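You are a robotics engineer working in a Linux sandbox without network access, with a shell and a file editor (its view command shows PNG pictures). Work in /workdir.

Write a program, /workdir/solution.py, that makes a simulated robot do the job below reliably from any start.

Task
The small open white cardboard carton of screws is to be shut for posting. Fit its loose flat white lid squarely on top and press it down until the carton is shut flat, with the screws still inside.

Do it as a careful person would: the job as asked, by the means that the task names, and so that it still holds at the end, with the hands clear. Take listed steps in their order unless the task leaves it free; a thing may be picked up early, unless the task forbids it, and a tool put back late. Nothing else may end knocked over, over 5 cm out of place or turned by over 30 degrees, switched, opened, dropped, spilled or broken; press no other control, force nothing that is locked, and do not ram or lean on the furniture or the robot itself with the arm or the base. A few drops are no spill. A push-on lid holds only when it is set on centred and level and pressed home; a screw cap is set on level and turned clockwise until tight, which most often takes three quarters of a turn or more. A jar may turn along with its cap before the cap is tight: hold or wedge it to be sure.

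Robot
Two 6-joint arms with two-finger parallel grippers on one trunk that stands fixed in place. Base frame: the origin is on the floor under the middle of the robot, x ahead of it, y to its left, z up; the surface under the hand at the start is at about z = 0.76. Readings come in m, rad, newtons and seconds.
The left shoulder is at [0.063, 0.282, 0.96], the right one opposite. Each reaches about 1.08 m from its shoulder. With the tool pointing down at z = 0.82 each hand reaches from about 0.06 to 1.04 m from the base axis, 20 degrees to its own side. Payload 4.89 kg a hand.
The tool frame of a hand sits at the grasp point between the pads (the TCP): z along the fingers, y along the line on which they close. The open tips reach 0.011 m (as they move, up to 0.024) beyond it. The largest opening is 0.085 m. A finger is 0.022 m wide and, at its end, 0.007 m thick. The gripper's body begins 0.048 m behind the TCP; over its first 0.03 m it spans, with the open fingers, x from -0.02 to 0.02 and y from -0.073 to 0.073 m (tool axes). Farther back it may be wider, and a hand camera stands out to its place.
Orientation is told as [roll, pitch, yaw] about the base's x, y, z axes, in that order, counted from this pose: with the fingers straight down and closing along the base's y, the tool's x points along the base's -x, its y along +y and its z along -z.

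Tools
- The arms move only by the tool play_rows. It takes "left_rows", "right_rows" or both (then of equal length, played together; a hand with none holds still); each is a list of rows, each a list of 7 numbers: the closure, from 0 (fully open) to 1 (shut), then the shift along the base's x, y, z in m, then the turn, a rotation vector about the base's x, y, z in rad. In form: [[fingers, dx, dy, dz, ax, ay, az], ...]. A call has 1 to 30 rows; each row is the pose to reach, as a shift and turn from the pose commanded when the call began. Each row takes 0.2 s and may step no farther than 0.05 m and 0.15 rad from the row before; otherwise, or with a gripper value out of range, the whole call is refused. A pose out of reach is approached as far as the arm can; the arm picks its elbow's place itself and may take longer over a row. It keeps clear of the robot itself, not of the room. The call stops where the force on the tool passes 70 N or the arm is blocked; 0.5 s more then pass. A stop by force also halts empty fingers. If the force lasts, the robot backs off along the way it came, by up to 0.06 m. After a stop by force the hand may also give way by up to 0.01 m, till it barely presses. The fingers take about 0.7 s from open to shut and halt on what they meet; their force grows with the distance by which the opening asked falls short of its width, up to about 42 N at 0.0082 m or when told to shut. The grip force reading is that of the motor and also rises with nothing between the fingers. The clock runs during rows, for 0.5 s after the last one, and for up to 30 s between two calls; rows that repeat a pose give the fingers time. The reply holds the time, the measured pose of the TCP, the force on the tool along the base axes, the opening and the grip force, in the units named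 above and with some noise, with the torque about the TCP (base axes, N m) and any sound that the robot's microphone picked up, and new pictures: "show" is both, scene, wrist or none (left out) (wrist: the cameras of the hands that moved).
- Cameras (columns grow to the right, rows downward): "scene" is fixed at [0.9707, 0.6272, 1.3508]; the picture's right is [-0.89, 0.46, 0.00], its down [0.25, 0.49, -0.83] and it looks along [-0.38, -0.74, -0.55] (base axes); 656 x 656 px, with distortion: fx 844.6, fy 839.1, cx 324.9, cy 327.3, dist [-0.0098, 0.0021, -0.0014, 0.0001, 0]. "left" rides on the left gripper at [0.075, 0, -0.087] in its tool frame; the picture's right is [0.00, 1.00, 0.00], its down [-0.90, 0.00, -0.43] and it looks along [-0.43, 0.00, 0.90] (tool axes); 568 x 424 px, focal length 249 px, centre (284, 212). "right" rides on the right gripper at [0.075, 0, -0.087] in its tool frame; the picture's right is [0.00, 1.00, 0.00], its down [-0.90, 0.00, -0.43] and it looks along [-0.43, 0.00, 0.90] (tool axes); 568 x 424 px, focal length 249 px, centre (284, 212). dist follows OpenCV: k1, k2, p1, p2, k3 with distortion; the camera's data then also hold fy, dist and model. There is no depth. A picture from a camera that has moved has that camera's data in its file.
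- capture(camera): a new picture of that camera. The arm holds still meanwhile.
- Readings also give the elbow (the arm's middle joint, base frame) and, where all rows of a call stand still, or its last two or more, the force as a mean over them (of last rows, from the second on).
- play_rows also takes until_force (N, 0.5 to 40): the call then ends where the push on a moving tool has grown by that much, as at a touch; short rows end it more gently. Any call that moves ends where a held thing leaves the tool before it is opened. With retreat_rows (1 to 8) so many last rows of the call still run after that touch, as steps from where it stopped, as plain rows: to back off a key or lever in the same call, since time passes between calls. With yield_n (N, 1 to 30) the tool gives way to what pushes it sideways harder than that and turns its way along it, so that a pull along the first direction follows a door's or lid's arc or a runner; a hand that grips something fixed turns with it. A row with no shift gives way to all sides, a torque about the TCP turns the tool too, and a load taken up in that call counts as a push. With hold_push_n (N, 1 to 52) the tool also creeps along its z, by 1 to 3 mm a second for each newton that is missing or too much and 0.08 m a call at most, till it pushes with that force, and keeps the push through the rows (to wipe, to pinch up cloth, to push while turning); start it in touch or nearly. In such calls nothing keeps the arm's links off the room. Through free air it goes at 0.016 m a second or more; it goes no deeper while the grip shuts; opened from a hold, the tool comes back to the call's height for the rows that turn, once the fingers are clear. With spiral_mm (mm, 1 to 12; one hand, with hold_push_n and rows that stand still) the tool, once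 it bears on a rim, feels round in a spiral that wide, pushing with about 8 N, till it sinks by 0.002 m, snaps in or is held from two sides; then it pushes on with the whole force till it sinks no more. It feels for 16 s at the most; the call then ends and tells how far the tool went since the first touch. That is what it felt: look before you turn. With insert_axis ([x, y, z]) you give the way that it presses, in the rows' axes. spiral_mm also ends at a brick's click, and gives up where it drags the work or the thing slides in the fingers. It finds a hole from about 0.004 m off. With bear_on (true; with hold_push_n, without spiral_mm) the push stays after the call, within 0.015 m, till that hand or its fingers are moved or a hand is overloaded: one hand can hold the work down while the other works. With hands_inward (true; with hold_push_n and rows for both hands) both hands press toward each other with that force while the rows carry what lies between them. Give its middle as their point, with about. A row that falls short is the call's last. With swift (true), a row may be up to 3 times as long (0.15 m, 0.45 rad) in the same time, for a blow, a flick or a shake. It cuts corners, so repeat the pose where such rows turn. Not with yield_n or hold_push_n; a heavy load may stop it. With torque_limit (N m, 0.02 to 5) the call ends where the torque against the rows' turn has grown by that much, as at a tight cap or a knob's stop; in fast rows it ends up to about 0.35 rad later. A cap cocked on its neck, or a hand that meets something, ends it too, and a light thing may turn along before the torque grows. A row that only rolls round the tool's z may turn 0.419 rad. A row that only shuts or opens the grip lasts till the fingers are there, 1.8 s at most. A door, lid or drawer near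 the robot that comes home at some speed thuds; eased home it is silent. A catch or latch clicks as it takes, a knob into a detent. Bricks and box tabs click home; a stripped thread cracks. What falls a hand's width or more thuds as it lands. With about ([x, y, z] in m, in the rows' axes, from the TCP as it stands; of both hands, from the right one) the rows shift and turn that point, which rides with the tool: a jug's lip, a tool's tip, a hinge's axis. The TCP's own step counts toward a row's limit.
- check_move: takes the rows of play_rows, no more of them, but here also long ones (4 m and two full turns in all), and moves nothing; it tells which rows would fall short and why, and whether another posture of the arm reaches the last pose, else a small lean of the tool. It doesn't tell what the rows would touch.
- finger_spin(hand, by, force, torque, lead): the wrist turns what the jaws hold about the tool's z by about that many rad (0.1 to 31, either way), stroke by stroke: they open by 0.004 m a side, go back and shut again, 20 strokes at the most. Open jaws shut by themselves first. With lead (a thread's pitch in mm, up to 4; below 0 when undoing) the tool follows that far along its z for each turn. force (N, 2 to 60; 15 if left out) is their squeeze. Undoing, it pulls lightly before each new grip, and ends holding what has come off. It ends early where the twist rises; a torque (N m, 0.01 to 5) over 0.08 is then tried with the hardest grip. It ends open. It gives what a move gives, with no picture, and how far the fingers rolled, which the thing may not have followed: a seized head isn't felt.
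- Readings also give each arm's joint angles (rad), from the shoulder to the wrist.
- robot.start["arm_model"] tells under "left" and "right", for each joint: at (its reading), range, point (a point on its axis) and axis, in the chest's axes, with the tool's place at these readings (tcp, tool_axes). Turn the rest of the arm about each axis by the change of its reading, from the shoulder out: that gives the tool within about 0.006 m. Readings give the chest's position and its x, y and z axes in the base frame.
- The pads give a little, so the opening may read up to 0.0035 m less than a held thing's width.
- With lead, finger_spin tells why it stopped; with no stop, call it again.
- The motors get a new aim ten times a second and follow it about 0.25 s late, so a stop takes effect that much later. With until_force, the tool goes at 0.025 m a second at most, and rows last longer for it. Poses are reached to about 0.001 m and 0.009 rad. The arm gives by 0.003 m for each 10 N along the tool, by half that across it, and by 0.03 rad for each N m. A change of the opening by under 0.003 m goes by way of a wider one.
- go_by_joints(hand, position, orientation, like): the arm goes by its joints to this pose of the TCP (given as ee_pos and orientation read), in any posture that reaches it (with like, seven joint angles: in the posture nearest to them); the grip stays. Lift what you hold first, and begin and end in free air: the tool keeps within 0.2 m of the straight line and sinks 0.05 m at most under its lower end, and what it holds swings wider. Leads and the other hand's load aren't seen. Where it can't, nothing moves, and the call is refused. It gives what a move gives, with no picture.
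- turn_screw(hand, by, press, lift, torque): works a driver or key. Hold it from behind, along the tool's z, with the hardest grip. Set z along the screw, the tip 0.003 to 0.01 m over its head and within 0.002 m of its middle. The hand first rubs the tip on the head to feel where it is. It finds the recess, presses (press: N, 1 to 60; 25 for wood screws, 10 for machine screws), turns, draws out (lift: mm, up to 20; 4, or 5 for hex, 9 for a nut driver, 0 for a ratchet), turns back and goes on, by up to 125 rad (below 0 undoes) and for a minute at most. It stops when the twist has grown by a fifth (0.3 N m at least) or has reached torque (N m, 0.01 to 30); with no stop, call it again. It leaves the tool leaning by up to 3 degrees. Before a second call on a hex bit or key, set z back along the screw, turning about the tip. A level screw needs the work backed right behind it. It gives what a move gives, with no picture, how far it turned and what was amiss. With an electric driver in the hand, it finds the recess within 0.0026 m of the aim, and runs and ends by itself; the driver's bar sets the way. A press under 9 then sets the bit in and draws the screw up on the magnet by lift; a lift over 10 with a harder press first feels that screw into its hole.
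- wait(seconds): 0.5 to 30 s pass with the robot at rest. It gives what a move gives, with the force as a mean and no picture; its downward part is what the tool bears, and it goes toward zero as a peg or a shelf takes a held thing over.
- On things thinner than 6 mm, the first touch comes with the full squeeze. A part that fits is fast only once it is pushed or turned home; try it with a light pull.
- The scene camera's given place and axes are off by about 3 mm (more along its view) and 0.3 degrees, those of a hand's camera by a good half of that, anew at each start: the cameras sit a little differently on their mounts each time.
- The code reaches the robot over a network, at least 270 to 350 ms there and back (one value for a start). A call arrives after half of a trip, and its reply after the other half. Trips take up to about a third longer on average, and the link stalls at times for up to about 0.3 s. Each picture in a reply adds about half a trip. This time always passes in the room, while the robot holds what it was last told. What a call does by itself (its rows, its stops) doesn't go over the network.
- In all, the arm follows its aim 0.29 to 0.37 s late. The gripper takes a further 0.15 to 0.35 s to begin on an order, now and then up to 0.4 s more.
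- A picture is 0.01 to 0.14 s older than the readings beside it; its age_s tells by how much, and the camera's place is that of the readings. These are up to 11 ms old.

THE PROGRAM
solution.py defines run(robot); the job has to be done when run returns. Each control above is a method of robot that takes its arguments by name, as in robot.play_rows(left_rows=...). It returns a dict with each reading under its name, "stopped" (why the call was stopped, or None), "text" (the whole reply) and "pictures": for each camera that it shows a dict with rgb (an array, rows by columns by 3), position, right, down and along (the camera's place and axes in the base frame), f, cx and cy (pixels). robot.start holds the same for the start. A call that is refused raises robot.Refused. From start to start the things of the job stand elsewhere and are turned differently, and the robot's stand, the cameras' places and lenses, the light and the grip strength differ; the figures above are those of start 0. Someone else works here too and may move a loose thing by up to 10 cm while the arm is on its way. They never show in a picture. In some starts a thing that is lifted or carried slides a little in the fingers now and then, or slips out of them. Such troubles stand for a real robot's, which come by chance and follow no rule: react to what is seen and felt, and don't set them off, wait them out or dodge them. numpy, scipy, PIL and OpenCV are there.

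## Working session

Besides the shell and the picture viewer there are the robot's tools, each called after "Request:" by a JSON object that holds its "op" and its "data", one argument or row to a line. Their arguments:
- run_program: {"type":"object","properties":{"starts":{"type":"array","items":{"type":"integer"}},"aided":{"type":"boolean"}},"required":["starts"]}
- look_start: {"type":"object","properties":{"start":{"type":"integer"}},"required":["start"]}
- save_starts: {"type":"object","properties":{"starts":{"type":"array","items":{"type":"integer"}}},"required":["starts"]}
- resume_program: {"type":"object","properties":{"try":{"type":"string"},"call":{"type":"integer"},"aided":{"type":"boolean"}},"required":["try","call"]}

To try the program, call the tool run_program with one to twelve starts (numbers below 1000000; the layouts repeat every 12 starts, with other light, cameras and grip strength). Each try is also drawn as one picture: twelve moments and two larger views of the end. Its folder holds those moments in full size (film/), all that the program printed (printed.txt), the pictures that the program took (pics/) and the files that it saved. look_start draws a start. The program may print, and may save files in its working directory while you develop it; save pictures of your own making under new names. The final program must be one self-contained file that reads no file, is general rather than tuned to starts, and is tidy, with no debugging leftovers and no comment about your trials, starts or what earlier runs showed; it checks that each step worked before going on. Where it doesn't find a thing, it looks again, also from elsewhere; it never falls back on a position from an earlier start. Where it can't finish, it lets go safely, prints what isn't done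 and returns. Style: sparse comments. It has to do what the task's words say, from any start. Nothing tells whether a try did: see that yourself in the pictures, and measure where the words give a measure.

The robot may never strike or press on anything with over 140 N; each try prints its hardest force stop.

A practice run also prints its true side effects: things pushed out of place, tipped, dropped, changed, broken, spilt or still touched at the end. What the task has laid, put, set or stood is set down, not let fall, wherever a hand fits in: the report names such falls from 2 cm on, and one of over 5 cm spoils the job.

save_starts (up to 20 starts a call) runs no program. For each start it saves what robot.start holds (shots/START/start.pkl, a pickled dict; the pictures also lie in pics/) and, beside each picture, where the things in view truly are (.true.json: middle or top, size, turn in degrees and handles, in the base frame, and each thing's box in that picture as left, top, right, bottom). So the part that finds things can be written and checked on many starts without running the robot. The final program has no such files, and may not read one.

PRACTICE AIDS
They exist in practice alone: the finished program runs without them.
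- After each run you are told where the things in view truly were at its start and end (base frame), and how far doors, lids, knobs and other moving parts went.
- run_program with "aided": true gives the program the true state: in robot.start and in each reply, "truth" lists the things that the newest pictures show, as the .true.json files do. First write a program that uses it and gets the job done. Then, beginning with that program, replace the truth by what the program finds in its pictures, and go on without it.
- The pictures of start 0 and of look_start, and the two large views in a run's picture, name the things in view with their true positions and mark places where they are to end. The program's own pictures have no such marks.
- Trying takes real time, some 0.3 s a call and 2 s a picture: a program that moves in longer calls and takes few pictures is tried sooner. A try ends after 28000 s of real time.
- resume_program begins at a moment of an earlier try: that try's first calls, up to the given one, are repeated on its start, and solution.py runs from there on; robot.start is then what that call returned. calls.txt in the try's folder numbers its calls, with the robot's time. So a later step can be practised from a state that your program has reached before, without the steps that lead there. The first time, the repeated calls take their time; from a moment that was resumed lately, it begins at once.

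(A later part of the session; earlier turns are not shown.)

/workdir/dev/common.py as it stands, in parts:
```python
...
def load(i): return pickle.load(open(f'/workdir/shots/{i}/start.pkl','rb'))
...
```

Request:
{"op": "run_program", "data": {
  "starts": [3],
  "aided": true
}}

```text
start 3: the program ran to its end; ended at 109 s after 53 calls; force stops 0; side effects: none; picture: runs/003_start3/film.png
truly, at the start (base frame, m): small screw carton middle [0.782, 0.068, 0.768], turned -172.0 degrees; dust brush middle [0.724, 0.208, 0.765], turned 90.0 degrees; mouse main button middle [0.742, -0.299, 0.779], slid to -0.0 (shut 0.0, open 0.001); mouse wheel middle [0.754, -0.303, 0.776], turned to 0.0 degrees (shut 0.0, open 360.0); mouse menu button middle [0.767, -0.304, 0.779], slid to -0.0 (shut 0.0, open 0.001); blue power board middle [0.78, 0.27, 0.779], turned -90.0 degrees; computer mouse middle [0.749, -0.328, 0.774], turned -102.0 degrees; board holder middle [0.78, 0.27, 0.77], turned -90.0 degrees; laptop middle [0.583, -0.184, 0.78], turned -96.0 degrees; blue memory bundle middle [0.756, -0.439, 0.785], turned -114.0 degrees; memory module middle [0.554, -0.191, 0.786], turned -96.0 degrees; green memory bundle middle [0.77, -0.415, 0.77], turned -126.0 degrees; memory module middle [0.544, -0.19, 0.782], turned -96.0 degrees; clear memory tray middle [0.772, -0.417, 0.768], turned -126.0 degrees; laptop lid middle [0.584, -0.184, 0.764], turned to -0.0 degrees (shut 0.0, open 130.0); cable test key middle [0.812, -0.444, 0.785], slid to -0.0 (shut 0.0, open 0.002)
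truly, at the end (base frame, m): small screw carton middle [0.782, 0.068, 0.768], turned -172.0 degrees; card reader middle [0.726, 0.01, 0.764], turned 77.0 degrees; small screw middle [0.864, 0.041, 0.762], turned -90.0 degrees; small screw middle [0.864, 0.029, 0.762], turned -90.0 degrees; small screw middle [0.864, 0.017, 0.762], turned -90.0 degrees; caddy screw middle [0.705, -0.039, 0.79], turned to 0.0 degrees (shut 0.0, open 720.0); small screw middle [0.916, 0.041, 0.762], turned -90.0 degrees; small screw middle [0.916, 0.029, 0.762], turned -90.0 degrees; small screw middle [0.916, 0.017, 0.762], turned -90.0 degrees; screw carton lid middle [0.784, -0.08, 0.761], turned -90.0 degrees; dust brush middle [0.724, 0.208, 0.765], turned 90.0 degrees; rosin box lid middle [0.873, -0.1, 0.775], turned -115.0 degrees; rosin box middle [0.873, -0.1, 0.766], turned -115.0 degrees; cross screwdriver middle [0.883, 0.26, 0.768], turned 82.0 degrees; drive caddy middle [0.667, -0.094, 0.785], turned -96.0 degrees; blue power board middle [0.78, 0.27, 0.779], turned -90.0 degrees
truly, parts that move: mouse main button slides from 0 (shut) to 1 (open) mm: -0 at the start, -0 to -0 on the way, -0 at the end; mouse wheel turns from 0 (shut) to 360 (open) degrees: 0 at the start, 0 to 0 on the way, 0 at the end; mouse menu button slides from 0 (shut) to 1 (open) mm: -0 at the start, -0 to -0 on the way, -0 at the end; laptop lid turns from 0 (shut) to 130 (open) degrees: -0 at the start, -0 to -0 on the way, -0 at the end; cable test key slides from 0 (shut) to 2 (open) mm: -0 at the start, -0 to -0 on the way, -0 at the end; caddy screw turns from 0 (shut) to 720 (open) degrees: 0 at the start, 0 to 0 on the way, 0 at the end; laptop fan wheel turns from 0 (shut) to 360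 (open) degrees: 0 at the start, 0 to 0 on the way, 0 at the end; battery lock slider slides from 0 (shut) to 3 (open) mm: 0 at the start, 0 to 0 on the way, 0 at the end
None {"right joints allow a turn about the tool's z of": [2.618, -3.316]}
      {'name': 'small screw carton', 'centre': [0.782, 0.069, 0.768], 'yaw': -172.0, 'tilt': 0, 'foot_top_z': [0.76, 0.776]}
      {'name': 'screw carton lid', 'centre': [0.784, -0.08, 0.761], 'yaw': -90.0, 'tilt': 0, 'foot_top_z': [0.76, 0.762]}
push 30 t 102.1 [0.7844, 0.0698, 0.7851] [0.004, -0.007, 0.134] F [-4.4, -2.6, 28.9] T [-0.1, 0.12, 0.02] w 0.0001 g 12.7 None {"right joints allow a turn about the tool's z of": [2.618, -3.316]}
      {'name': 'small screw carton', 'centre': [0.783, 0.069, 0.768], 'yaw': -172.0, 'tilt': 0, 'foot_top_z': [0.76, 0.776]}
      {'name': 'screw carton lid', 'centre': [0.784, -0.08, 0.761], 'yaw': -90.0, 'tilt': 0, 'foot_top_z': [0.76, 0.762]}
push 40 t 104.2 [0.7848, 0.0701, 0.7849] [0.007, -0.01, 0.134] F [-3.4, -2.3, 40.7] T [-0.09, 0.23, -0.05] w 0.0001 g 13.3 None {"right joints allow a turn about the tool's z of": [2.618, -3.316]}
      {'name': 'small screw carton', 'centre': [0.783, 0.069, 0.768], 'yaw': -172.0, 'tilt': 0, 'foot_top_z': [0.76, 0.776]}
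      {'name': 'screw carton lid', 'centre': [0.784, -0.08, 0.761], 'yaw': -90.0, 'tilt': 0, 'foot_top_z': [0.76, 0.762]}
t: 104.2
left_ee_pos: [0.6272, 0.2567, 1.0271]
left_orientation: [0.0, -0.002, 0.0]
left_force: [0.5, 0.1, -0.7]
left_mean force: [-0.03, 0.0, 0.04]
left_wrist_torque: [-0.03, -0.02, 0.02]
left_width: 0.0852
left_grasp_force: 0.0
left_joint angles: [0.051, 0.232, 0.0, 1.609, 1.841, 1.571, 0.051]
left_elbow: [0.1576, 0.4072, 1.3727]
right_ee_pos: [0.7848, 0.0701, 0.7849]
right_orientation: [0.007, -0.01, 0.134]
right_force: [-3.4, -2.3, 40.7]
right_mean force: [-3.93, -2.33, 38.09]
right_wrist_torque: [-0.09, 0.23, -0.05]
right_width: 0.0001
right_grasp_force: 13.3
right_joint angles: [0.44, 1.143, 0.0, 0.716, 1.869, 1.567, 0.305]
right_elbow: [0.4081, -0.25, 1.1336]
right joints allow a turn about the tool's z of: [2.618, -3.316]
chest position: [-0.001, -0.0, 0.9601]
chest axes: [[1.0, 0.0, 0.0011], [0.0, 1.0, 0.0001], [-0.0011, -0.0001, 1.0]]
end t 108.3 [0.7781, 0.0668, 0.8268] [-0.009, 0.012, 0.141] F [0.5, 0.1, 0.2] T [0.01, 0.01, 0.03] w 0.0852 g 0.0 None {"right joints allow a turn about the tool's z of": [2.618, -3.316]}
      {'name': 'small screw carton', 'centre': [0.782, 0.068, 0.768], 'yaw': -172.0, 'tilt': 0, 'foot_top_z': [0.76, 0.776]}
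      {'name': 'screw carton lid', 'centre': [0.784, -0.08, 0.761], 'yaw': -90.0, 'tilt': 0, 'foot_top_z': [0.76, 0.762]}
```

```bash
cd /workdir/runs/003_start3; ls . pics; sed -e 's/{"right joints.*//' printed.txt | grep -v "small screw carton" | awk '/screw carton lid/{if($0==last)next; last=$0}1' | head -48 | cut -c1-200
```

```text
.:
calls.txt
film
film.png
log.pkl
pics
printed.txt
solution.py

pics:
000_left.json
000_left.png
000_right.json
000_right.png
000_scene.json
000_scene.png
001_right.json
001_right.png
036_right.json
036_right.png
037_right.json
037_right.png
040_right.json
040_right.png
041_right.json
041_right.png
041_scene.json
041_scene.png
043_right.json
043_right.png
044_right.json
044_right.png
046_right.json
046_right.png
046_scene.json
046_scene.png
047_right.json
047_right.png
047_scene.json
047_scene.png
048_right.json
048_right.png
048_scene.json
048_scene.png
050_right.json
050_right.png
050_scene.json
050_scene.png
051_right.json
051_right.png
051_scene.json
051_scene.png
052_right.json
052_right.png
052_scene.json
052_scene.png
055_right.json
055_right.png
055_scene.json
055_scene.png
065_right.json
065_right.png
065_scene.json
065_scene.png
free t 3.4 [0.66, 0.0995, 0.8604] [0.0, 0.0, 0.0] F [-0.8, -0.1, -1.0] T [-0.01, 0.0, 0.0] w 0.0852 g 0.0 None 
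      {'name': 'screw carton lid', 'centre': [0.79, -0.08, 0.761], 'yaw': -90.0, 'tilt': 0, 'foot_top_z': [0.76, 0.762]}
w 0.085 t 6.6 [0.6591, 0.1, 0.789] [0.0, 0.0, 0.0] F [0.0, -0.3, 0.1] T [0.0, 0.06, -0.01] w 0.0852 g 0.0 None 
  touch t 10.0 [0.6614, 0.1011, 0.7707] [0.0, 0.0, 0.0] F [-0.8, -0.5, 1.4] T [0.0, 0.02, 0.02] w 0.0852 g 0.3 stopped in row 13 (right hand): the force on the tool changed by as much as was asked; th
  rest t 11.3 [0.6604, 0.1012, 0.7707] [0.0, 0.0, 0.0] F [0.4, -0.5, 0.0] T [0.0, 0.01, -0.02] w 0.0852 g 0.0 None {}
w 0.070 t 14.6 [0.6607, 0.0989, 0.7902] [0.0, 0.0, 0.0] F [-0.4, 0.3, 0.6] T [0.0, -0.01, -0.01] w 0.0699 g 0.1 None 
  touch t 17.4 [0.6595, 0.1008, 0.776] [0.0, 0.0, 0.0] F [-0.2, 1.1, 0.4] T [-0.04, 0.01, 0.0] w 0.0703 g 0.0 stopped in row 10 (right hand): the force on the tool changed by as much as was asked; the
  rest t 18.8 [0.6595, 0.1008, 0.776] [0.0, 0.0, 0.0] F [-0.2, -0.6, -0.3] T [0.01, 0.01, 0.01] w 0.0703 g 0.3 None {}
w 0.062 t 22.0 [0.6611, 0.1001, 0.7899] [0.0, 0.0, 0.0] F [-0.5, 0.2, -0.4] T [-0.02, 0.01, 0.02] w 0.0624 g 0.1 None 
  touch t 24.5 [0.6598, 0.0991, 0.7783] [0.0, 0.0, 0.0] F [-0.3, -0.7, 0.1] T [0.0, -0.02, 0.03] w 0.0624 g 0.2 stopped in row 8 (right hand): the force on the tool changed by as much as was asked; th
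  rest t 25.8 [0.6598, 0.0991, 0.7783] [0.0, 0.0, 0.0] F [0.3, 0.1, 0.2] T [-0.01, -0.01, -0.01] w 0.0624 g 0.1 None {}
w 0.056 t 29.1 [0.6596, 0.099, 0.7896] [0.0, 0.0, 0.0] F [0.1, 0.4, -0.4] T [-0.02, -0.02, -0.01] w 0.0563 g 0.1 None 
  touch t 31.4 [0.66, 0.1012, 0.7797] [0.0, 0.0, 0.0] F [0.1, 0.0, 0.5] T [0.02, 0.02, 0.01] w 0.0563 g 0.1 stopped in row 7 (right hand): the force on the tool changed by as much as was asked; the co
  rest t 32.7 [0.6599, 0.1012, 0.7797] [0.0, 0.0, 0.0] F [-0.4, -0.2, -0.1] T [-0.01, 0.01, 0.04] w 0.0563 g 0.0 None {}
w 0.048 t 36.3 [0.6599, 0.0991, 0.7902] [0.0, 0.0, 0.0] F [0.7, -0.1, 0.1] T [0.0, 0.0, 0.0] w 0.0483 g 0.0 None 
  touch t 38.6 [0.6603, 0.0998, 0.7811] [0.0, 0.0, 0.0] F [-0.4, -0.7, 1.0] T [0.07, -0.01, 0.02] w 0.0483 g 0.0 stopped in row 7 (right hand): the force on the tool changed by as much as was asked; t
  rest t 39.9 [0.6603, 0.0999, 0.7811] [0.0, 0.0, 0.0] F [0.8, -0.8, 0.0] T [0.01, 0.0, 0.0] w 0.0483 g 0.0 None {}
w 0.000 t 43.6 [0.6594, 0.0993, 0.7904] [0.0, 0.0, 0.0] F [0.0, -0.1, 0.8] T [-0.02, -0.03, -0.01] w 0.0 g 16.1 None 
  touch t 45.7 [0.6597, 0.1, 0.7838] [0.0, 0.0, 0.0] F [0.1, -0.2, 0.0] T [0.01, 0.02, -0.03] w 0.0 g 15.7 stopped in row 6 (right hand): the force on the tool changed by as much as was asked; the com
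  rest t 47.0 [0.6597, 0.1001, 0.7838] [0.0, 0.0, 0.0] F [0.0, 0.1, -0.3] T [0.0, -0.03, 0.01] w 0.0 g 15.8 None {}
t: 47.0
left_ee_pos: [0.6283, 0.2568, 1.0264]
left_orientation: [0.0, 0.0, 0.0]
left_force: [1.1, 0.3, -0.3]
left_mean force: [0.05, -0.09, 0.06]
left_wrist_torque: [0.0, 0.02, -0.01]
left_width: 0.0852
left_grasp_force: 0.0
left_joint angles: [0.051, 0.232, 0.0, 1.609, 1.841, 1.571, 0.051]
left_elbow: [0.1576, 0.4072, 1.3727]
right_ee_pos: [0.6597, 0.1001, 0.7838]
right_orientation: [0.0, 0.0, 0.0]
right_force: [0.0, 0.1, -0.3]
right_mean force: [0.03, 0.03, 0.22]
right_wrist_torque: [0.0, -0.03, 0.01]
right_width: 0.0
right_grasp_force: 15.8
right_joint angles: [0.545, 0.925, 0.0, 1.15, 2.077, 1.571, 0.546]
right_elbow: [0.3489, -0.2387, 1.2143]
chest position: [0.0001, -0.0, 0.9599]
chest axes: [[1.0, 0.0, 0.0], [0.0, 1.0, 0.0], [0.0, 0.0, 1.0]]
over carton t 53.0 [0.7799, 0.0684, 0.8499] [-0.002, 0.004, 0.136] F [-0.5, 0.3, -0.3] T [-0.01, 0.04, 0.01] w 0.085 g 0.1 None 
over carton t 54.6 [0.7826, 0.0667, 0.8056] [0.002, -0.007, 0.145] F [-1.7, -0.4, -0.2] T [0.01, 0.04, 0.01] w 0.085 g 0.1 None 
over lid t 58.3 [0.7902, -0.082, 0.8497] [0.004, -0.001, 0.002] F [-0.1, 0.5, -0.6] T [0.01, 0.01, -0.02] w 0.085 g 0.1 None 
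over lid t 62.2 [0.789, -0.0769, 0.8511] [-0.002, -0.002, 1.567] F [0.3, -0.1, -0.5] T [0.02, 0.01, 0.01] w 0.085 g 0.1 None 
low t 66.0 [0.7904, -0.0801, 0.7893] [0.0, 0.005, 1.574] F [0.5, 0.4, 0.2] T [0.0, -0.02, -0.01] w 0.0559 g 0.0 None 
touch t 68.5 [0.7899, -0.0807, 0.7797] [0.0, 0.005, 1.574] F [0.1, 1.0, 0.5] T [0.02, -0.01, 0.03] w 0.0562 g 0.0 stopped in row 8 (right hand): the force on the tool changed by as much as was asked; 
gripped t 71.3 [0.79, -0.081, 0.7846] [0.0, 0.0, 1.569] F [-0.5, -1.1, 8.2] T [-0.02, 0.0, -0.01] w 0.037 g 0.1 None 
```

View /workdir/runs/003_start3/film.png

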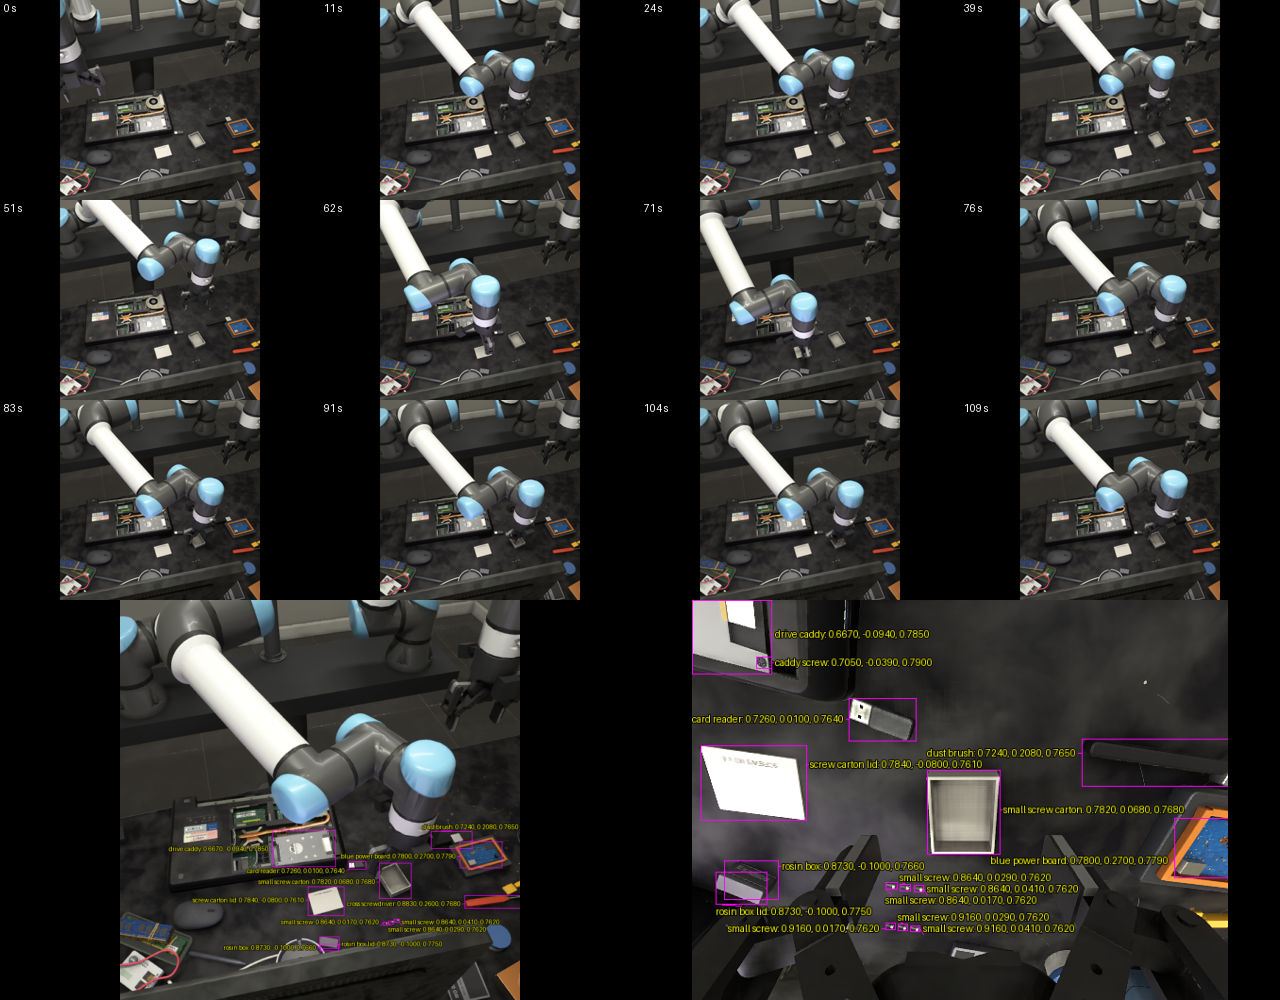

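```bash
cd /workdir/runs/003_start3; cat > /workdir/dev/mont.py <<'EOF'
import sys
from PIL import Image
# usage: mont.py cols scale file[:l,t,r,b] ...
cols=int(sys.argv[1]); W=int(sys.argv[2]); ims=[]
for a in sys.argv[3:]:
    f,_,c=a.partition(':'); im=Image.open(f).convert('RGB')
    if c: im=im.crop(tuple(map(int,c.split(','))))
    ims.append(im.resize((W,int(im.height*W/im.width)),Image.BICUBIC))
H=max(i.height for i in ims); out=Image.new('RGB',(W*cols,H*((len(ims)+cols-1)//cols)))
for k,i in enumerate(ims): out.paste(i,(W*(k%cols),H*(k//cols)))
out.save('/tmp/a.png')
EOF
python3 /workdir/dev/mont.py 2 700 pics/037_right.png pics/044_right.png pics/046_right.png pics/046_scene.png:240,390,440,540; python3 -c "
import pickle
L=pickle.load(open('log.pkl','rb'))
print(set(r['stopped'][18:] for r in L if r['stopped']))"; sed -e 's/{"right joints.*//' printed.txt | grep -v "screw carton" | tail -n +45 | head -16| cut -c1-170; sed -n 30,40p calls.txt | cut -c1-200
```

```text
{"right hand): the force on the tool changed by as much as was asked; the commanded pose now lies on the row's line, as far along as the tool got", 'right hand): the held thing left the tool; the commanded pose is now the measured one', "(right hand): the force on the tool changed by as much as was asked; the commanded pose now lies on the row's line, as far along as the tool got"}
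low t 66.0 [0.7904, -0.0801, 0.7893] [0.0, 0.005, 1.574] F [0.5, 0.4, 0.2] T [0.0, -0.02, -0.01] w 0.0559 g 0.0 None 
touch t 68.5 [0.7899, -0.0807, 0.7797] [0.0, 0.005, 1.574] F [0.1, 1.0, 0.5] T [0.02, -0.01, 0.03] w 0.0562 g 0.0 stopped in row 8 (right hand): the force on the tool cha
gripped t 71.3 [0.79, -0.081, 0.7846] [0.0, 0.0, 1.569] F [-0.5, -1.1, 8.2] T [-0.02, 0.0, -0.01] w 0.037 g 0.1 None 
lifted t 72.7 [0.7896, -0.0808, 0.7836] [0.002, 0.0, 1.567] F [1.2, -0.5, 1.8] T [0.0, 0.05, 0.01] w 0.0443 g 0.0 stopped in row 1 (right hand): the held thing left the t
carried t 76.3 [0.782, 0.0702, 0.8081] [0.002, 0.003, 0.143] F [-0.3, -0.2, 0.2] T [-0.01, -0.01, 0.03] w 0.0443 g 0.1 None 
low t 78.0 [0.7824, 0.0674, 0.8028] [-0.002, -0.005, 0.134] F [-0.3, 0.4, -0.4] T [-0.02, 0.0, 0.02] w 0.0437 g 0.0 None 
set t 80.7 [0.7814, 0.0659, 0.7975] [0.002, 0.002, 0.141] F [-0.3, -0.3, -0.2] T [0.02, 0.01, -0.01] w 0.0445 g 0.1 stopped in row 9 (right hand): the force on the tool c
released t 83.0 [0.7814, 0.0659, 0.7976] [0.002, 0.002, 0.141] F [0.1, 0.4, 0.6] T [0.01, 0.01, 0.01] w 0.0604 g 0.0 None 
up t 84.6 [0.7817, 0.0679, 0.8304] [0.002, 0.002, 0.141] F [0.2, -0.2, 0.6] T [-0.02, 0.01, 0.02] w 0.0604 g 0.0 None 
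low t 88.4 [0.7824, 0.0675, 0.8072] [-0.002, -0.007, 0.143] F [0.3, -0.7, -0.2] T [-0.01, -0.01, -0.01] w 0.0001 g 18.8 None 
touch t 91.1 [0.7827, 0.0685, 0.7901] [0.002, 0.002, 0.134] F [-0.4, -0.1, -0.5] T [0.01, 0.01, -0.02] w 0.0001 g 18.4 None 
push 5 t 93.6 [0.7829, 0.0691, 0.7855] [0.002, 0.0, 0.134] F [-1.0, -0.9, 5.1] T [-0.05, 0.05, 0.01] w 0.0001 g 13.1 None 
push 10 t 95.7 [0.7832, 0.0693, 0.7853] [0.002, 0.0, 0.134] F [-2.5, -2.5, 11.2] T [-0.03, 0.07, 0.02] w 0.0001 g 13.4 None 
push 15 t 97.8 [0.7834, 0.0696, 0.7852] [0.002, -0.003, 0.133] F [-1.4, -2.8, 14.7] T [-0.04, 0.03, -0.01] w 0.0001 g 12.8 None 
push 20 t 100.0 [0.7839, 0.0694, 0.7853] [0.004, -0.005, 0.134] F [-1.8, -1.1, 20.0] T [-0.04, 0.09, 0.0] w 0.0001 g 13.0 None 
push 30 t 102.1 [0.7844, 0.0698, 0.7851] [0.004, -0.007, 0.134] F [-4.4, -2.6, 28.9] T [-0.1, 0.12, 0.02] w 0.0001 g 12.7 None 
30 56.4 s play_rows
31 58.3 s play_rows
32 62.2 s play_rows
33 64.4 s play_rows
34 66.0 s play_rows
35 68.5 s play_rows
36 71.3 s play_rows
37 72.7 s play_rows
38 76.3 s play_rows
39 78.0 s play_rows
40 80.7 s play_rows
```

View /tmp/a.png

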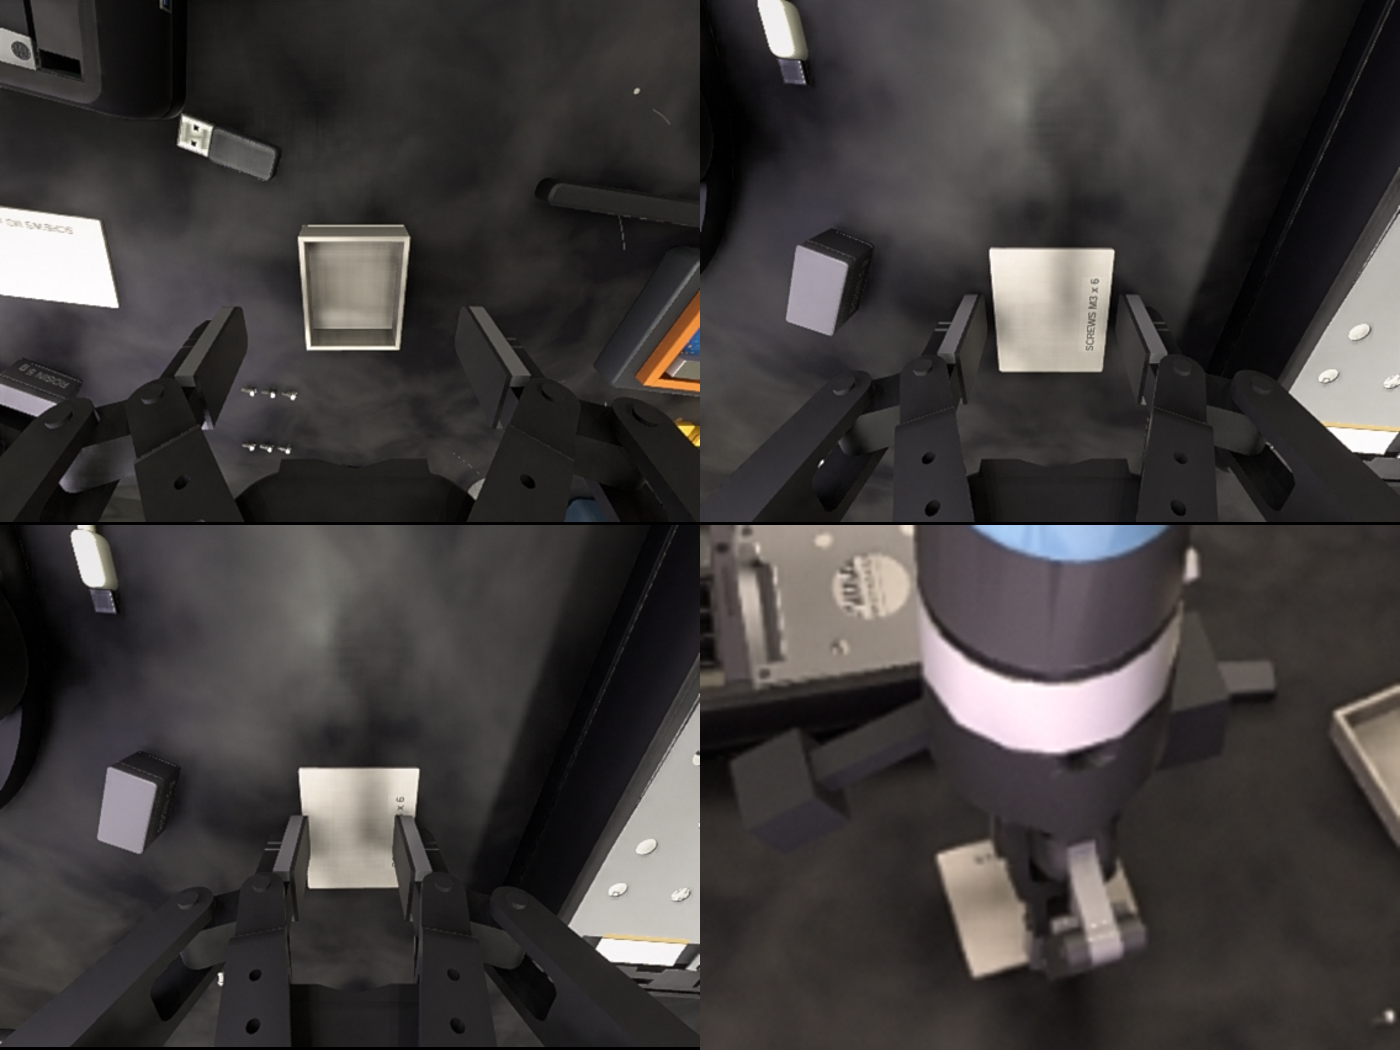

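```bash
cd /workdir; cat > dev/base.py <<'EOF'
import pickle
import numpy as np
from scipy.spatial.transform import Rotation as Rot
DOWN = np.diag([-1.0, 1.0, -1.0])
LOG=[]; OUT=[]
def tip(w): return float(np.interp(w,[0,.03,.0483,.0563,.0624,.0703,.0852],[.0238,.0232,.0211,.0197,.0183,.016,.0107]))
class Arm:
    def __init__(s, robot, side):
        s.robot, s.side, s.r = robot, side, robot.start
        s.c=float(np.clip(1-s.r[side+'_width']/0.085,0,1)); s.sync(); s.last={}
    def sync(s): s.cp, s.cR = s.p, s.R
    @property
    def p(s): return np.array(s.r[s.side+'_ee_pos'])
    @property
    def R(s): return Rot.from_euler('xyz', s.r[s.side+'_orientation'])
    def true(s,name):
        return next((t for t in s.r.get('truth') or [] if t['name']==name),None)
    def say(s, tag):
        r=s.r; k=s.side
        ex={a:b for a,b in r.items() if a not in ('t','text','stopped','pictures','truth','arm_model') and not a.startswith(('left','right','chest'))}
        line=f"{tag} t{r['t']} {r[k+'_ee_pos']} {r[k+'_orientation']} F{r.get(k+'_mean force',r[k+'_force'])} w{r[k+'_width']} g{r[k+'_grasp_force']} {(r['stopped'] or '')[28:70]} {ex or ''}"
        for t in r.get('truth') or []:
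            if 'carton' in t['name']:
                d=f" {t['name'][-6:]}:{t.get('centre')} {t.get('yaw')} tilt{t.get('tilt')}"
                if s.last.get(t['name'])!=d: line+=d
                s.last[t['name']]=d
        OUT.append(line.replace(', ',' ')); open('out.txt','w').write('\n'.join(OUT)+'\n')
    def play(s, rows, **kw):
        s.r = s.robot.play_rows(**{s.side+'_rows': [[float(x) for x in r] for r in rows]}, **kw)
        LOG.append(s.r)
        d=np.array(rows[-1][1:4],float); w=np.array(rows[-1][4:],float); st=s.r['stopped']
        if st and "row's line" in st:
            f=np.clip((s.p-s.cp)@d/(d@d),0,1); s.cp=s.cp+f*d; s.cR=Rot.from_rotvec(f*w)*s.cR
        elif st: s.sync()
        else: s.cp=s.cp+d; s.cR=Rot.from_rotvec(w)*s.cR
        return s.r
    def go(s, p, R=None, w=None, step=0.04, settle=1, **kw):
        if w is not None: s.c=1-w/0.085
        d = np.array(p)-s.cp
        w = (R*s.cR.inv()).as_rotvec() if R is not None else np.zeros(3)
        n = int(max(1, np.ceil(np.linalg.norm(d)/step), np.ceil(np.linalg.norm(w)/0.13)))
        rows=[[s.c,*(d*k/n),*(w*k/n)] for k in list(range(1,n+1))+[n]*settle]
        return s.play(rows, **kw)
    def grip(s, w, n=3, **kw):
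        s.c=1-w/0.085
        return s.play([[s.c,0,0,0,0,0,0]]*n, **kw)
def Z(deg): return Rot.from_euler('z',deg,degrees=True)
def dump(): pickle.dump(LOG,open('log.pkl','wb'))
EOF
cat dev/base.py > solution.py; cat >> solution.py <<'EOF'
def run(robot):
    a=Arm(robot,'right')
    for w,dz in ((0.0475,0.0),(0.047,0.0),(0.046,0.0),(0.047,0.001),(0.046,0.001),(0.045,0.0),(0.046,-0.002)):
        a.go([*a.cp[:2],0.80]); a.grip(0.056,show='wrist')
        t=a.true('screw carton lid'); xy=t['centre'][:2]; R=Z(t['yaw']+180)
        a.go([*xy,0.786],R); a.go([*xy,0.77],R,step=0.002,until_force=3,settle=0); a.say(f'-- touch {w} {dz}')
        a.go(a.cp+[0,0,dz])
        a.grip(w,n=1); a.say('grip')
        a.grip(w,n=3); a.say('grip')
        a.go([*xy,0.79],step=0.003,show='wrist'); a.say('lifted')
        a.go([*xy,0.79],settle=10); a.say('held')
        a.go([*xy,0.77],R,step=0.002,until_force=3,settle=0); a.say('down')
        a.grip(0.056); a.say('open')
    dump()
EOF
```

```text
(no output)
```

Request:
{"op": "resume_program", "data": {
  "try": "003_start3",
  "call": 34,
  "aided": true
}}

```text
start 3: the program ran to its end; ended at 208 s after 77 calls; force stops 0; side effects: none; picture: runs/004_start3/film.png
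truly, at the start (base frame, m): small screw carton middle [0.782, 0.068, 0.768], turned -172.0 degrees; dust brush middle [0.724, 0.208, 0.765], turned 90.0 degrees; mouse main button middle [0.742, -0.299, 0.779], slid to -0.0 (shut 0.0, open 0.001); mouse wheel middle [0.754, -0.303, 0.776], turned to 0.0 degrees (shut 0.0, open 360.0); mouse menu button middle [0.767, -0.304, 0.779], slid to -0.0 (shut 0.0, open 0.001); blue power board middle [0.78, 0.27, 0.779], turned -90.0 degrees; computer mouse middle [0.749, -0.328, 0.774], turned -102.0 degrees; board holder middle [0.78, 0.27, 0.77], turned -90.0 degrees; laptop middle [0.583, -0.184, 0.78], turned -96.0 degrees; blue memory bundle middle [0.756, -0.439, 0.785], turned -114.0 degrees; memory module middle [0.554, -0.191, 0.786], turned -96.0 degrees; green memory bundle middle [0.77, -0.415, 0.77], turned -126.0 degrees; memory module middle [0.544, -0.19, 0.782], turned -96.0 degrees; clear memory tray middle [0.772, -0.417, 0.768], turned -126.0 degrees; laptop lid middle [0.584, -0.184, 0.764], turned to -0.0 degrees (shut 0.0, open 130.0); cable test key middle [0.812, -0.444, 0.785], slid to -0.0 (shut 0.0, open 0.002)
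truly, at the end (base frame, m): small screw carton middle [0.782, 0.068, 0.768], turned -172.0 degrees; screw carton lid middle [0.79, -0.081, 0.761], turned -90.0 degrees; rosin box lid middle [0.873, -0.1, 0.775], turned -115.0 degrees; rosin box middle [0.873, -0.1, 0.766], turned -115.0 degrees; card reader middle [0.726, 0.01, 0.764], turned 77.0 degrees; data cable plug middle [0.866, -0.175, 0.763], turned 87.0 degrees; small screw middle [0.864, 0.017, 0.762], turned -90.0 degrees; drive caddy middle [0.667, -0.094, 0.785], turned -96.0 degrees; small screw middle [0.864, 0.029, 0.762], turned -90.0 degrees; small screw middle [0.864, 0.041, 0.762], turned -90.0 degrees; cup ashtray middle [0.92, -0.161, 0.805], turned -102.0 degrees; ashtray collar middle [0.92, -0.161, 0.847], turned -102.0 degrees; mouse main button middle [0.742, -0.299, 0.779], slid to -0.0 (shut 0.0, open 0.001); mouse menu button middle [0.767, -0.304, 0.779], slid to -0.0 (shut 0.0, open 0.001); mouse wheel middle [0.754, -0.303, 0.776], turned to 0.0 degrees (shut 0.0, open 360.0); laptop lid middle [0.584, -0.184, 0.764], turned to -0.0 degrees (shut 0.0, open 130.0)
truly, parts that move: mouse main button slides from 0 (shut) to 1 (open) mm: -0 at the start, -0 to -0 on the way, -0 at the end; mouse wheel turns from 0 (shut) to 360 (open) degrees: 0 at the start, 0 to 0 on the way, 0 at the end; mouse menu button slides from 0 (shut) to 1 (open) mm: -0 at the start, -0 to -0 on the way, -0 at the end; laptop lid turns from 0 (shut) to 130 (open) degrees: -0 at the start, -0 to -0 on the way, -0 at the end; cable test key slides from 0 (shut) to 2 (open) mm: -0 at the start, -0 to -0 on the way, -0 at the end; laptop fan wheel turns from 0 (shut) to 360 (open) degrees: 0 at the start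, 0 to 0 on the way, 0 at the end; battery lock slider slides from 0 (shut) to 3 (open) mm: 0 at the start, 0 to 0 on the way, 0 at the end; caddy screw turns from 0 (shut) to 720 (open) degrees: 0 at the start, 0 to 0 on the way, 0 at the end
```

```bash
cd /workdir/runs; cd $(ls -d */ | tail -1); pwd; cat out.txt
```

```text
/workdir/runs/004_start3
-- touch 0.0475 0.0 t72.6 [0.7902 -0.0807 0.7799] [-0.002 -0.002 1.565] F[-0.4 -1.1 0.4] w0.0564 g0.3 ): the force on the tool changed by as muc {'stopped in row 6 (right hand)': "the force on the tool changed by as much as was asked; the commanded pose now lies on the row's line as far along as the tool got"} carton:[0.782 0.068 0.768] -172.0 tilt0 on lid:[0.79 -0.08 0.761] -90.0 tilt0
grip t75.4 [0.7901 -0.0804 0.7813] [0.0 -0.002 1.565] F[-1.33 -0.14 2.13] w0.0477 g0.8  
grip t76.9 [0.7901 -0.0804 0.7813] [0.0 -0.002 1.565] F[-1.94 -0.15 3.14] w0.0477 g0.7  
lifted t78.8 [0.79 -0.0805 0.7892] [-0.002 -0.002 1.565] F[0.2 0.2 0.2] w0.0477 g0.8   on lid:[0.79 -0.08 0.769] -90.0 tilt0
held t82.1 [0.79 -0.0805 0.7892] [-0.002 -0.002 1.565] F[-0.06 0.09 0.07] w0.0477 g0.5  
down t84.3 [0.7901 -0.081 0.7815] [-0.002 -0.002 1.565] F[0.1 0.3 0.4] w0.0477 g0.7 ): the force on the tool changed by as muc {'stopped in row 7 (right hand)': "the force on the tool changed by as much as was asked; the commanded pose now lies on the row's line as far along as the tool got"} on lid:[0.79 -0.08 0.761] -90.0 tilt0
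open t86.2 [0.7901 -0.081 0.7816] [-0.002 -0.002 1.565] F[0.11 -0.08 0.04] w0.0565 g0.0  
-- touch 0.047 0.0 t92.5 [0.7902 -0.0808 0.7796] [-0.002 -0.002 1.565] F[0.2 0.2 -0.1] w0.0572 g0.1 ): the force on the tool changed by as muc {'stopped in row 5 (right hand)': "the force on the tool changed by as much as was asked; the commanded pose now lies on the row's line as far along as the tool got"}
grip t96.1 [0.7903 -0.0808 0.7814] [0.0 0.0 1.566] F[-0.79 -0.09 2.62] w0.0475 g3.9  
grip t98.2 [0.79 -0.0808 0.7814] [0.0 0.0 1.566] F[-0.42 -0.26 3.04] w0.0473 g1.3  
lifted t100.2 [0.7893 -0.0818 0.79] [0.0 0.0 1.566] F[0.6 0.2 0.4] w0.0476 g1.4   on lid:[0.789 -0.082 0.77] -90.0 tilt0
held t103.4 [0.7894 -0.0818 0.79] [0.0 0.0 1.566] F[0.1 -0.05 -0.27] w0.0476 g1.3  
down t105.7 [0.7903 -0.081 0.7814] [0.002 0.0 1.566] F[-0.5 0.1 0.8] w0.0476 g0.9 ): the force on the tool changed by as muc {'stopped in row 7 (right hand)': "the force on the tool changed by as much as was asked; the commanded pose now lies on the row's line as far along as the tool got"} on lid:[0.79 -0.081 0.761] -90.0 tilt0
open t107.5 [0.7903 -0.081 0.7815] [0.002 0.0 1.566] F[-0.14 0.05 0.12] w0.0565 g0.0  
-- touch 0.046 0.0 t113.9 [0.7895 -0.082 0.7796] [0.0 0.0 1.566] F[-0.3 -0.4 1.2] w0.0565 g0.0 ): the force on the tool changed by as muc {'stopped in row 6 (right hand)': "the force on the tool changed by as much as was asked; the commanded pose now lies on the row's line as far along as the tool got"}
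grip t117.4 [0.7887 -0.0815 0.7843] [-0.002 0.0 1.566] F[0.05 -0.1 3.78] w0.0457 g0.1 ): the held thing left the tool; the comma {'stopped in row 1 (right hand)': 'the held thing left the tool; the commanded pose is now the measured one'} on lid:[0.788 -0.081 0.761] -90.0 tilt0
grip t118.9 [0.7889 -0.0815 0.7847] [-0.003 0.0 1.566] F[-0.09 -0.13 0.21] w0.0457 g0.0  
lifted t120.4 [0.7908 -0.0811 0.7901] [-0.002 0.0 1.566] F[0.4 -0.5 0.7] w0.0457 g0.0  
held t123.7 [0.7908 -0.0811 0.7902] [-0.003 0.0 1.566] F[0.02 -0.04 -0.08] w0.0457 g0.1  
down t125.7 [0.7913 -0.0812 0.7839] [-0.002 0.0 1.566] F[0.2 0.2 0.4] w0.0461 g0.4 ): the force on the tool changed by as muc {'stopped in row 6 (right hand)': "the force on the tool changed by as much as was asked; the commanded pose now lies on the row's line as far along as the tool got"}
open t127.4 [0.7913 -0.0812 0.784] [-0.002 0.0 1.566] F[-0.19 0.1 0.31] w0.0562 g0.1   on lid:[0.789 -0.081 0.761] -90.0 tilt0
-- touch 0.047 0.001 t133.7 [0.7893 -0.0812 0.7796] [0.0 0.0 1.574] F[-0.3 0.4 0.9] w0.0562 g0.1 ): the force on the tool changed by as muc {'stopped in row 6 (right hand)': "the force on the tool changed by as much as was asked; the commanded pose now lies on the row's line as far along as the tool got"}
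grip t136.7 [0.7894 -0.0812 0.7812] [0.0 0.0 1.574] F[-0.82 0.02 1.71] w0.0478 g1.5  
grip t138.2 [0.7894 -0.0812 0.7812] [0.0 0.0 1.574] F[-1.26 -0.22 3.45] w0.0478 g1.6  
lifted t140.1 [0.7892 -0.0809 0.7896] [0.0 0.0 1.574] F[0.2 0.4 -0.9] w0.0478 g1.5   on lid:[0.789 -0.081 0.769] -90.0 tilt0
held t143.4 [0.7892 -0.0809 0.7896] [0.0 0.0 1.574] F[0.12 -0.08 0.03] w0.0478 g1.1  
down t145.6 [0.7899 -0.0813 0.7814] [0.0 0.0 1.574] F[-0.8 -0.2 0.2] w0.0478 g1.2 ): the force on the tool changed by as muc {'stopped in row 7 (right hand)': "the force on the tool changed by as much as was asked; the commanded pose now lies on the row's line as far along as the tool got"} on lid:[0.79 -0.081 0.761] -90.0 tilt0
open t147.6 [0.7899 -0.0813 0.7814] [0.0 0.0 1.574] F[-0.01 -0.13 0.11] w0.0565 g0.1  
-- touch 0.046 0.001 t153.9 [0.7903 -0.0811 0.7797] [0.0 0.0 1.574] F[-1.2 0.9 0.5] w0.0565 g0.1 ): the force on the tool changed by as muc {'stopped in row 6 (right hand)': "the force on the tool changed by as much as was asked; the commanded pose now lies on the row's line as far along as the tool got"}
grip t157.0 [0.7903 -0.0813 0.7814] [0.0 0.0 1.574] F[-0.52 -0.34 1.36] w0.0475 g5.5  
grip t158.5 [0.7903 -0.0813 0.7814] [0.0 0.0 1.574] F[-0.61 -0.26 2.56] w0.0475 g5.6  
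lifted t160.4 [0.7898 -0.0814 0.7896] [0.0 0.0 1.574] F[-0.1 -0.1 0.6] w0.0475 g4.7   on lid:[0.79 -0.081 0.769] -90.0 tilt0
held t163.7 [0.7898 -0.0814 0.7896] [0.0 0.0 1.574] F[-0.01 -0.02 -0.05] w0.0475 g5.3  
down t165.9 [0.7904 -0.0812 0.7814] [0.0 0.0 1.574] F[-0.3 -0.3 0.7] w0.0475 g5.8 ): the force on the tool changed by as muc {'stopped in row 7 (right hand)': "the force on the tool changed by as much as was asked; the commanded pose now lies on the row's line as far along as the tool got"} on lid:[0.79 -0.081 0.761] -90.0 tilt0
open t167.8 [0.7905 -0.0812 0.7814] [0.0 0.0 1.574] F[-0.04 0.21 -0.02] w0.0562 g0.0   on lid:[0.791 -0.081 0.761] -90.0 tilt0
-- touch 0.045 0.0 t174.1 [0.7913 -0.0815 0.7797] [0.0 0.0 1.574] F[1.0 0.1 0.9] w0.0562 g0.1 ): the force on the tool changed by as muc {'stopped in row 6 (right hand)': "the force on the tool changed by as much as was asked; the commanded pose now lies on the row's line as far along as the tool got"}
grip t177.0 [0.7913 -0.0816 0.7814] [0.002 0.0 1.574] F[-0.13 -0.3 2.91] w0.0476 g6.6  
grip t178.5 [0.7913 -0.0816 0.7814] [0.002 0.0 1.574] F[-0.08 -0.06 4.35] w0.0476 g6.2  
lifted t180.8 [0.7909 -0.0817 0.79] [0.0 0.0 1.574] F[0.5 -0.1 0.0] w0.0443 g0.0 ): the held thing left the tool; the comma {'stopped in row 5 (right hand)': 'the held thing left the tool; the commanded pose is now the measured one'} on lid:[0.789 -0.081 0.761] -90.0 tilt0
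held t184.0 [0.7913 -0.0806 0.7901] [0.0 0.0 1.574] F[-0.15 0.05 -0.31] w0.0443 g0.1  
down t186.0 [0.7912 -0.081 0.784] [0.002 0.0 1.574] F[-0.5 -0.7 1.3] w0.0443 g0.1 ): the force on the tool changed by as muc {'stopped in row 6 (right hand)': "the force on the tool changed by as much as was asked; the commanded pose now lies on the row's line as far along as the tool got"} on lid:[0.79 -0.081 0.761] -90.0 tilt0
open t187.9 [0.7912 -0.081 0.784] [0.002 0.0 1.574] F[-0.01 -0.07 0.15] w0.0565 g0.1  
-- touch 0.046 -0.002 t194.3 [0.7903 -0.081 0.7795] [0.0 0.0 1.574] F[0.0 0.2 1.4] w0.0565 g0.1 ): the force on the tool changed by as muc {'stopped in row 6 (right hand)': "the force on the tool changed by as much as was asked; the commanded pose now lies on the row's line as far along as the tool got"}
grip t197.1 [0.7906 -0.0807 0.7813] [0.0 0.0 1.574] F[-0.61 -0.27 6.13] w0.0475 g6.1   on lid:[0.791 -0.081 0.761] -90.0 tilt0
grip t198.7 [0.7906 -0.0807 0.7813] [0.0 0.0 1.574] F[0.57 -0.83 7.51] w0.0475 g6.5  
lifted t200.8 [0.7897 -0.0808 0.7902] [0.0 0.0 1.574] F[-0.5 0.3 -0.2] w0.0475 g3.9   on lid:[0.79 -0.081 0.77] -90.0 tilt0
held t204.1 [0.7898 -0.0808 0.7903] [0.0 0.0 1.574] F[-0.16 0.06 -0.15] w0.0475 g5.0  
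down t206.4 [0.7901 -0.0808 0.7814] [0.0 0.0 1.574] F[-0.1 0.0 -0.3] w0.0475 g5.1 ): the force on the tool changed by as muc {'stopped in row 7 (right hand)': "the force on the tool changed by as much as was asked; the commanded pose now lies on the row's line as far along as the tool got"} on lid:[0.79 -0.081 0.761] -90.0 tilt0
open t208.3 [0.7901 -0.0808 0.7814] [0.0 0.0 1.574] F[0.14 0.04 0.15] w0.0566 g0.2  
```

```bash
cd /workdir; sed -i "s/not a.startswith(('left','right','chest'))/not a.startswith(('left','right','chest','stopped'))/; s/\[28:70\]/[31:50]/" dev/base.py; cat dev/base.py > solution.py; cat >> solution.py <<'EOF'
def run(robot):
    a=Arm(robot,'right')
    a.go([*a.cp[:2],0.80]); a.grip(0.056,show='wrist')
    t=a.true('screw carton lid'); xy=t['centre'][:2]; R=Z(t['yaw']+180)
    a.go([*xy,0.786],R); a.go([*xy,0.77],R,step=0.002,until_force=3,settle=0); a.say(f'-- touch')
    a.grip(0.047,n=1); a.say('grip')
    a.go([*xy,0.81],step=0.005,show='wrist'); a.say('lifted')
    a.go([0.782,0.068,0.81],Z(8),step=0.02,show='wrist'); a.say('carried')
    a.go([0.782,0.068,0.801],Z(8),step=0.02,show='wrist'); a.say('low')
    for i in range(3):
        a.r=robot.wait(seconds=10); a.say('wait')
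    a.go([0.782,0.068,0.79],Z(8),step=0.001,until_force=3,settle=0,show='both'); a.say('set')
    a.grip(0.06,show='wrist'); a.say('released')
    a.go([0.782,0.068,0.82],Z(8),show='both'); a.say('up')
    a.grip(0.0)
    a.go([0.782,0.068,0.808],Z(8)); a.say('low')
    a.go([0.782,0.068,0.79],Z(8),step=0.002,until_force=3,settle=0); a.say('touch')
    for k in range(12):
        a.go(a.cp-[0,0,0.0015],settle=3); a.say('push %d'%k)
    print(a.r['text'])
    a.go([0.782,0.068,0.82],Z(8)); a.say('up')
    a.go([0.782,0.068,0.79],Z(8),step=0.002,until_force=3,settle=0); a.say('touch')
    a.go([0.782,0.068,0.82],Z(8)); a.grip(0.06,show='both'); a.say('up')
    a.go([0.782,0.068,0.7965],Z(8)); a.say('down')
    a.grip(0.0472); a.say('grip')
    a.go([0.782,0.068,0.805],Z(8),step=0.003,show='both'); a.say('pull')
    a.go([0.782,0.068,0.79],Z(8),step=0.002,until_force=3,settle=0); a.say('touch')
    a.grip(0.06); a.go([0.782,0.068,0.85],Z(8),show='wrist'); a.say('end')
    dump()
EOF
```

```text
(no output)
```

Request:
{"op": "resume_program", "data": {
  "try": "003_start3",
  "call": 34,
  "aided": true
}}

```text
start 3: the program ran to its end; ended at 167 s after 39 calls; force stops 0; side effects: none; picture: runs/005_start3/film.png
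truly, at the start (base frame, m): small screw carton middle [0.782, 0.068, 0.768], turned -172.0 degrees; dust brush middle [0.724, 0.208, 0.765], turned 90.0 degrees; mouse main button middle [0.742, -0.299, 0.779], slid to -0.0 (shut 0.0, open 0.001); mouse wheel middle [0.754, -0.303, 0.776], turned to 0.0 degrees (shut 0.0, open 360.0); mouse menu button middle [0.767, -0.304, 0.779], slid to -0.0 (shut 0.0, open 0.001); blue power board middle [0.78, 0.27, 0.779], turned -90.0 degrees; computer mouse middle [0.749, -0.328, 0.774], turned -102.0 degrees; board holder middle [0.78, 0.27, 0.77], turned -90.0 degrees; laptop middle [0.583, -0.184, 0.78], turned -96.0 degrees; blue memory bundle middle [0.756, -0.439, 0.785], turned -114.0 degrees; memory module middle [0.554, -0.191, 0.786], turned -96.0 degrees; green memory bundle middle [0.77, -0.415, 0.77], turned -126.0 degrees; memory module middle [0.544, -0.19, 0.782], turned -96.0 degrees; clear memory tray middle [0.772, -0.417, 0.768], turned -126.0 degrees; laptop lid middle [0.584, -0.184, 0.764], turned to -0.0 degrees (shut 0.0, open 130.0); cable test key middle [0.812, -0.444, 0.785], slid to -0.0 (shut 0.0, open 0.002)
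truly, at the end (base frame, m): small screw carton middle [0.782, 0.067, 0.768], turned -172.0 degrees; screw carton lid middle [0.782, 0.068, 0.778], turned -172.0 degrees; card reader middle [0.726, 0.01, 0.764], turned 77.0 degrees; small screw middle [0.864, 0.041, 0.762], turned -90.0 degrees; small screw middle [0.864, 0.029, 0.762], turned -90.0 degrees; small screw middle [0.864, 0.017, 0.762], turned -90.0 degrees; caddy screw middle [0.705, -0.039, 0.79], turned to 0.0 degrees (shut 0.0, open 720.0); small screw middle [0.916, 0.041, 0.762], turned -90.0 degrees; small screw middle [0.916, 0.029, 0.762], turned -90.0 degrees; dust brush middle [0.724, 0.208, 0.765], turned 90.0 degrees; rosin box lid middle [0.873, -0.1, 0.775], turned -115.0 degrees; cross screwdriver middle [0.883, 0.26, 0.768], turned 82.0 degrees; rosin box middle [0.873, -0.1, 0.766], turned -115.0 degrees; drive caddy middle [0.667, -0.094, 0.785], turned -96.0 degrees; blue power board middle [0.78, 0.27, 0.779], turned -90.0 degrees; board holder middle [0.78, 0.27, 0.77], turned -90.0 degrees
truly, parts that move: mouse main button slides from 0 (shut) to 1 (open) mm: -0 at the start, -0 to -0 on the way, -0 at the end; mouse wheel turns from 0 (shut) to 360 (open) degrees: 0 at the start, 0 to 0 on the way, 0 at the end; mouse menu button slides from 0 (shut) to 1 (open) mm: -0 at the start, -0 to -0 on the way, -0 at the end; laptop lid turns from 0 (shut) to 130 (open) degrees: -0 at the start, -0 to -0 on the way, -0 at the end; cable test key slides from 0 (shut) to 2 (open) mm: -0 at the start, -0 to -0 on the way, -0 at the end; caddy screw turns from 0 (shut) to 720 (open) degrees: 0 at the start, 0 to 0 on the way, 0 at the end; caddy screw turns from 0 (shut) to 720 (open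) degrees: 0 at the start, 0 to 0 on the way, 0 at the end; caddy screw turns from 0 (shut) to 720 (open) degrees: 0 at the start, 0 to 0 on the way, 0 at the end
t: 147.9
left_ee_pos: [0.6275, 0.2569, 1.0271]
left_orientation: [0.0, -0.002, 0.0]
left_force: [0.0, -0.3, 0.6]
left_mean force: [-0.2, 0.06, 0.18]
left_wrist_torque: [-0.03, 0.02, 0.02]
left_width: 0.0852
left_grasp_force: 0.0
left_joint angles: [0.051, 0.232, 0.0, 1.609, 1.841, 1.571, 0.051]
left_elbow: [0.1556, 0.4079, 1.3727]
right_ee_pos: [0.7836, 0.0677, 0.8022]
right_orientation: [0.005, -0.014, 0.138]
right_force: [0.4, 0.1, 30.0]
right_mean force: [0.21, 0.05, 30.15]
right_wrist_torque: [0.02, 0.08, 0.01]
right_width: 0.0
right_grasp_force: 12.5
right_joint angles: [0.438, 1.115, 0.0, 0.726, 1.855, 1.569, 0.3]
right_elbow: [0.4035, -0.2514, 1.1447]
right joints allow a turn about the tool's z of: [2.618, -3.316]
chest position: [-0.0009, -0.0002, 0.9601]
chest axes: [[1.0, 0.0, 0.0008], [0.0, 1.0, 0.0001], [-0.0008, -0.0001, 1.0]]
```

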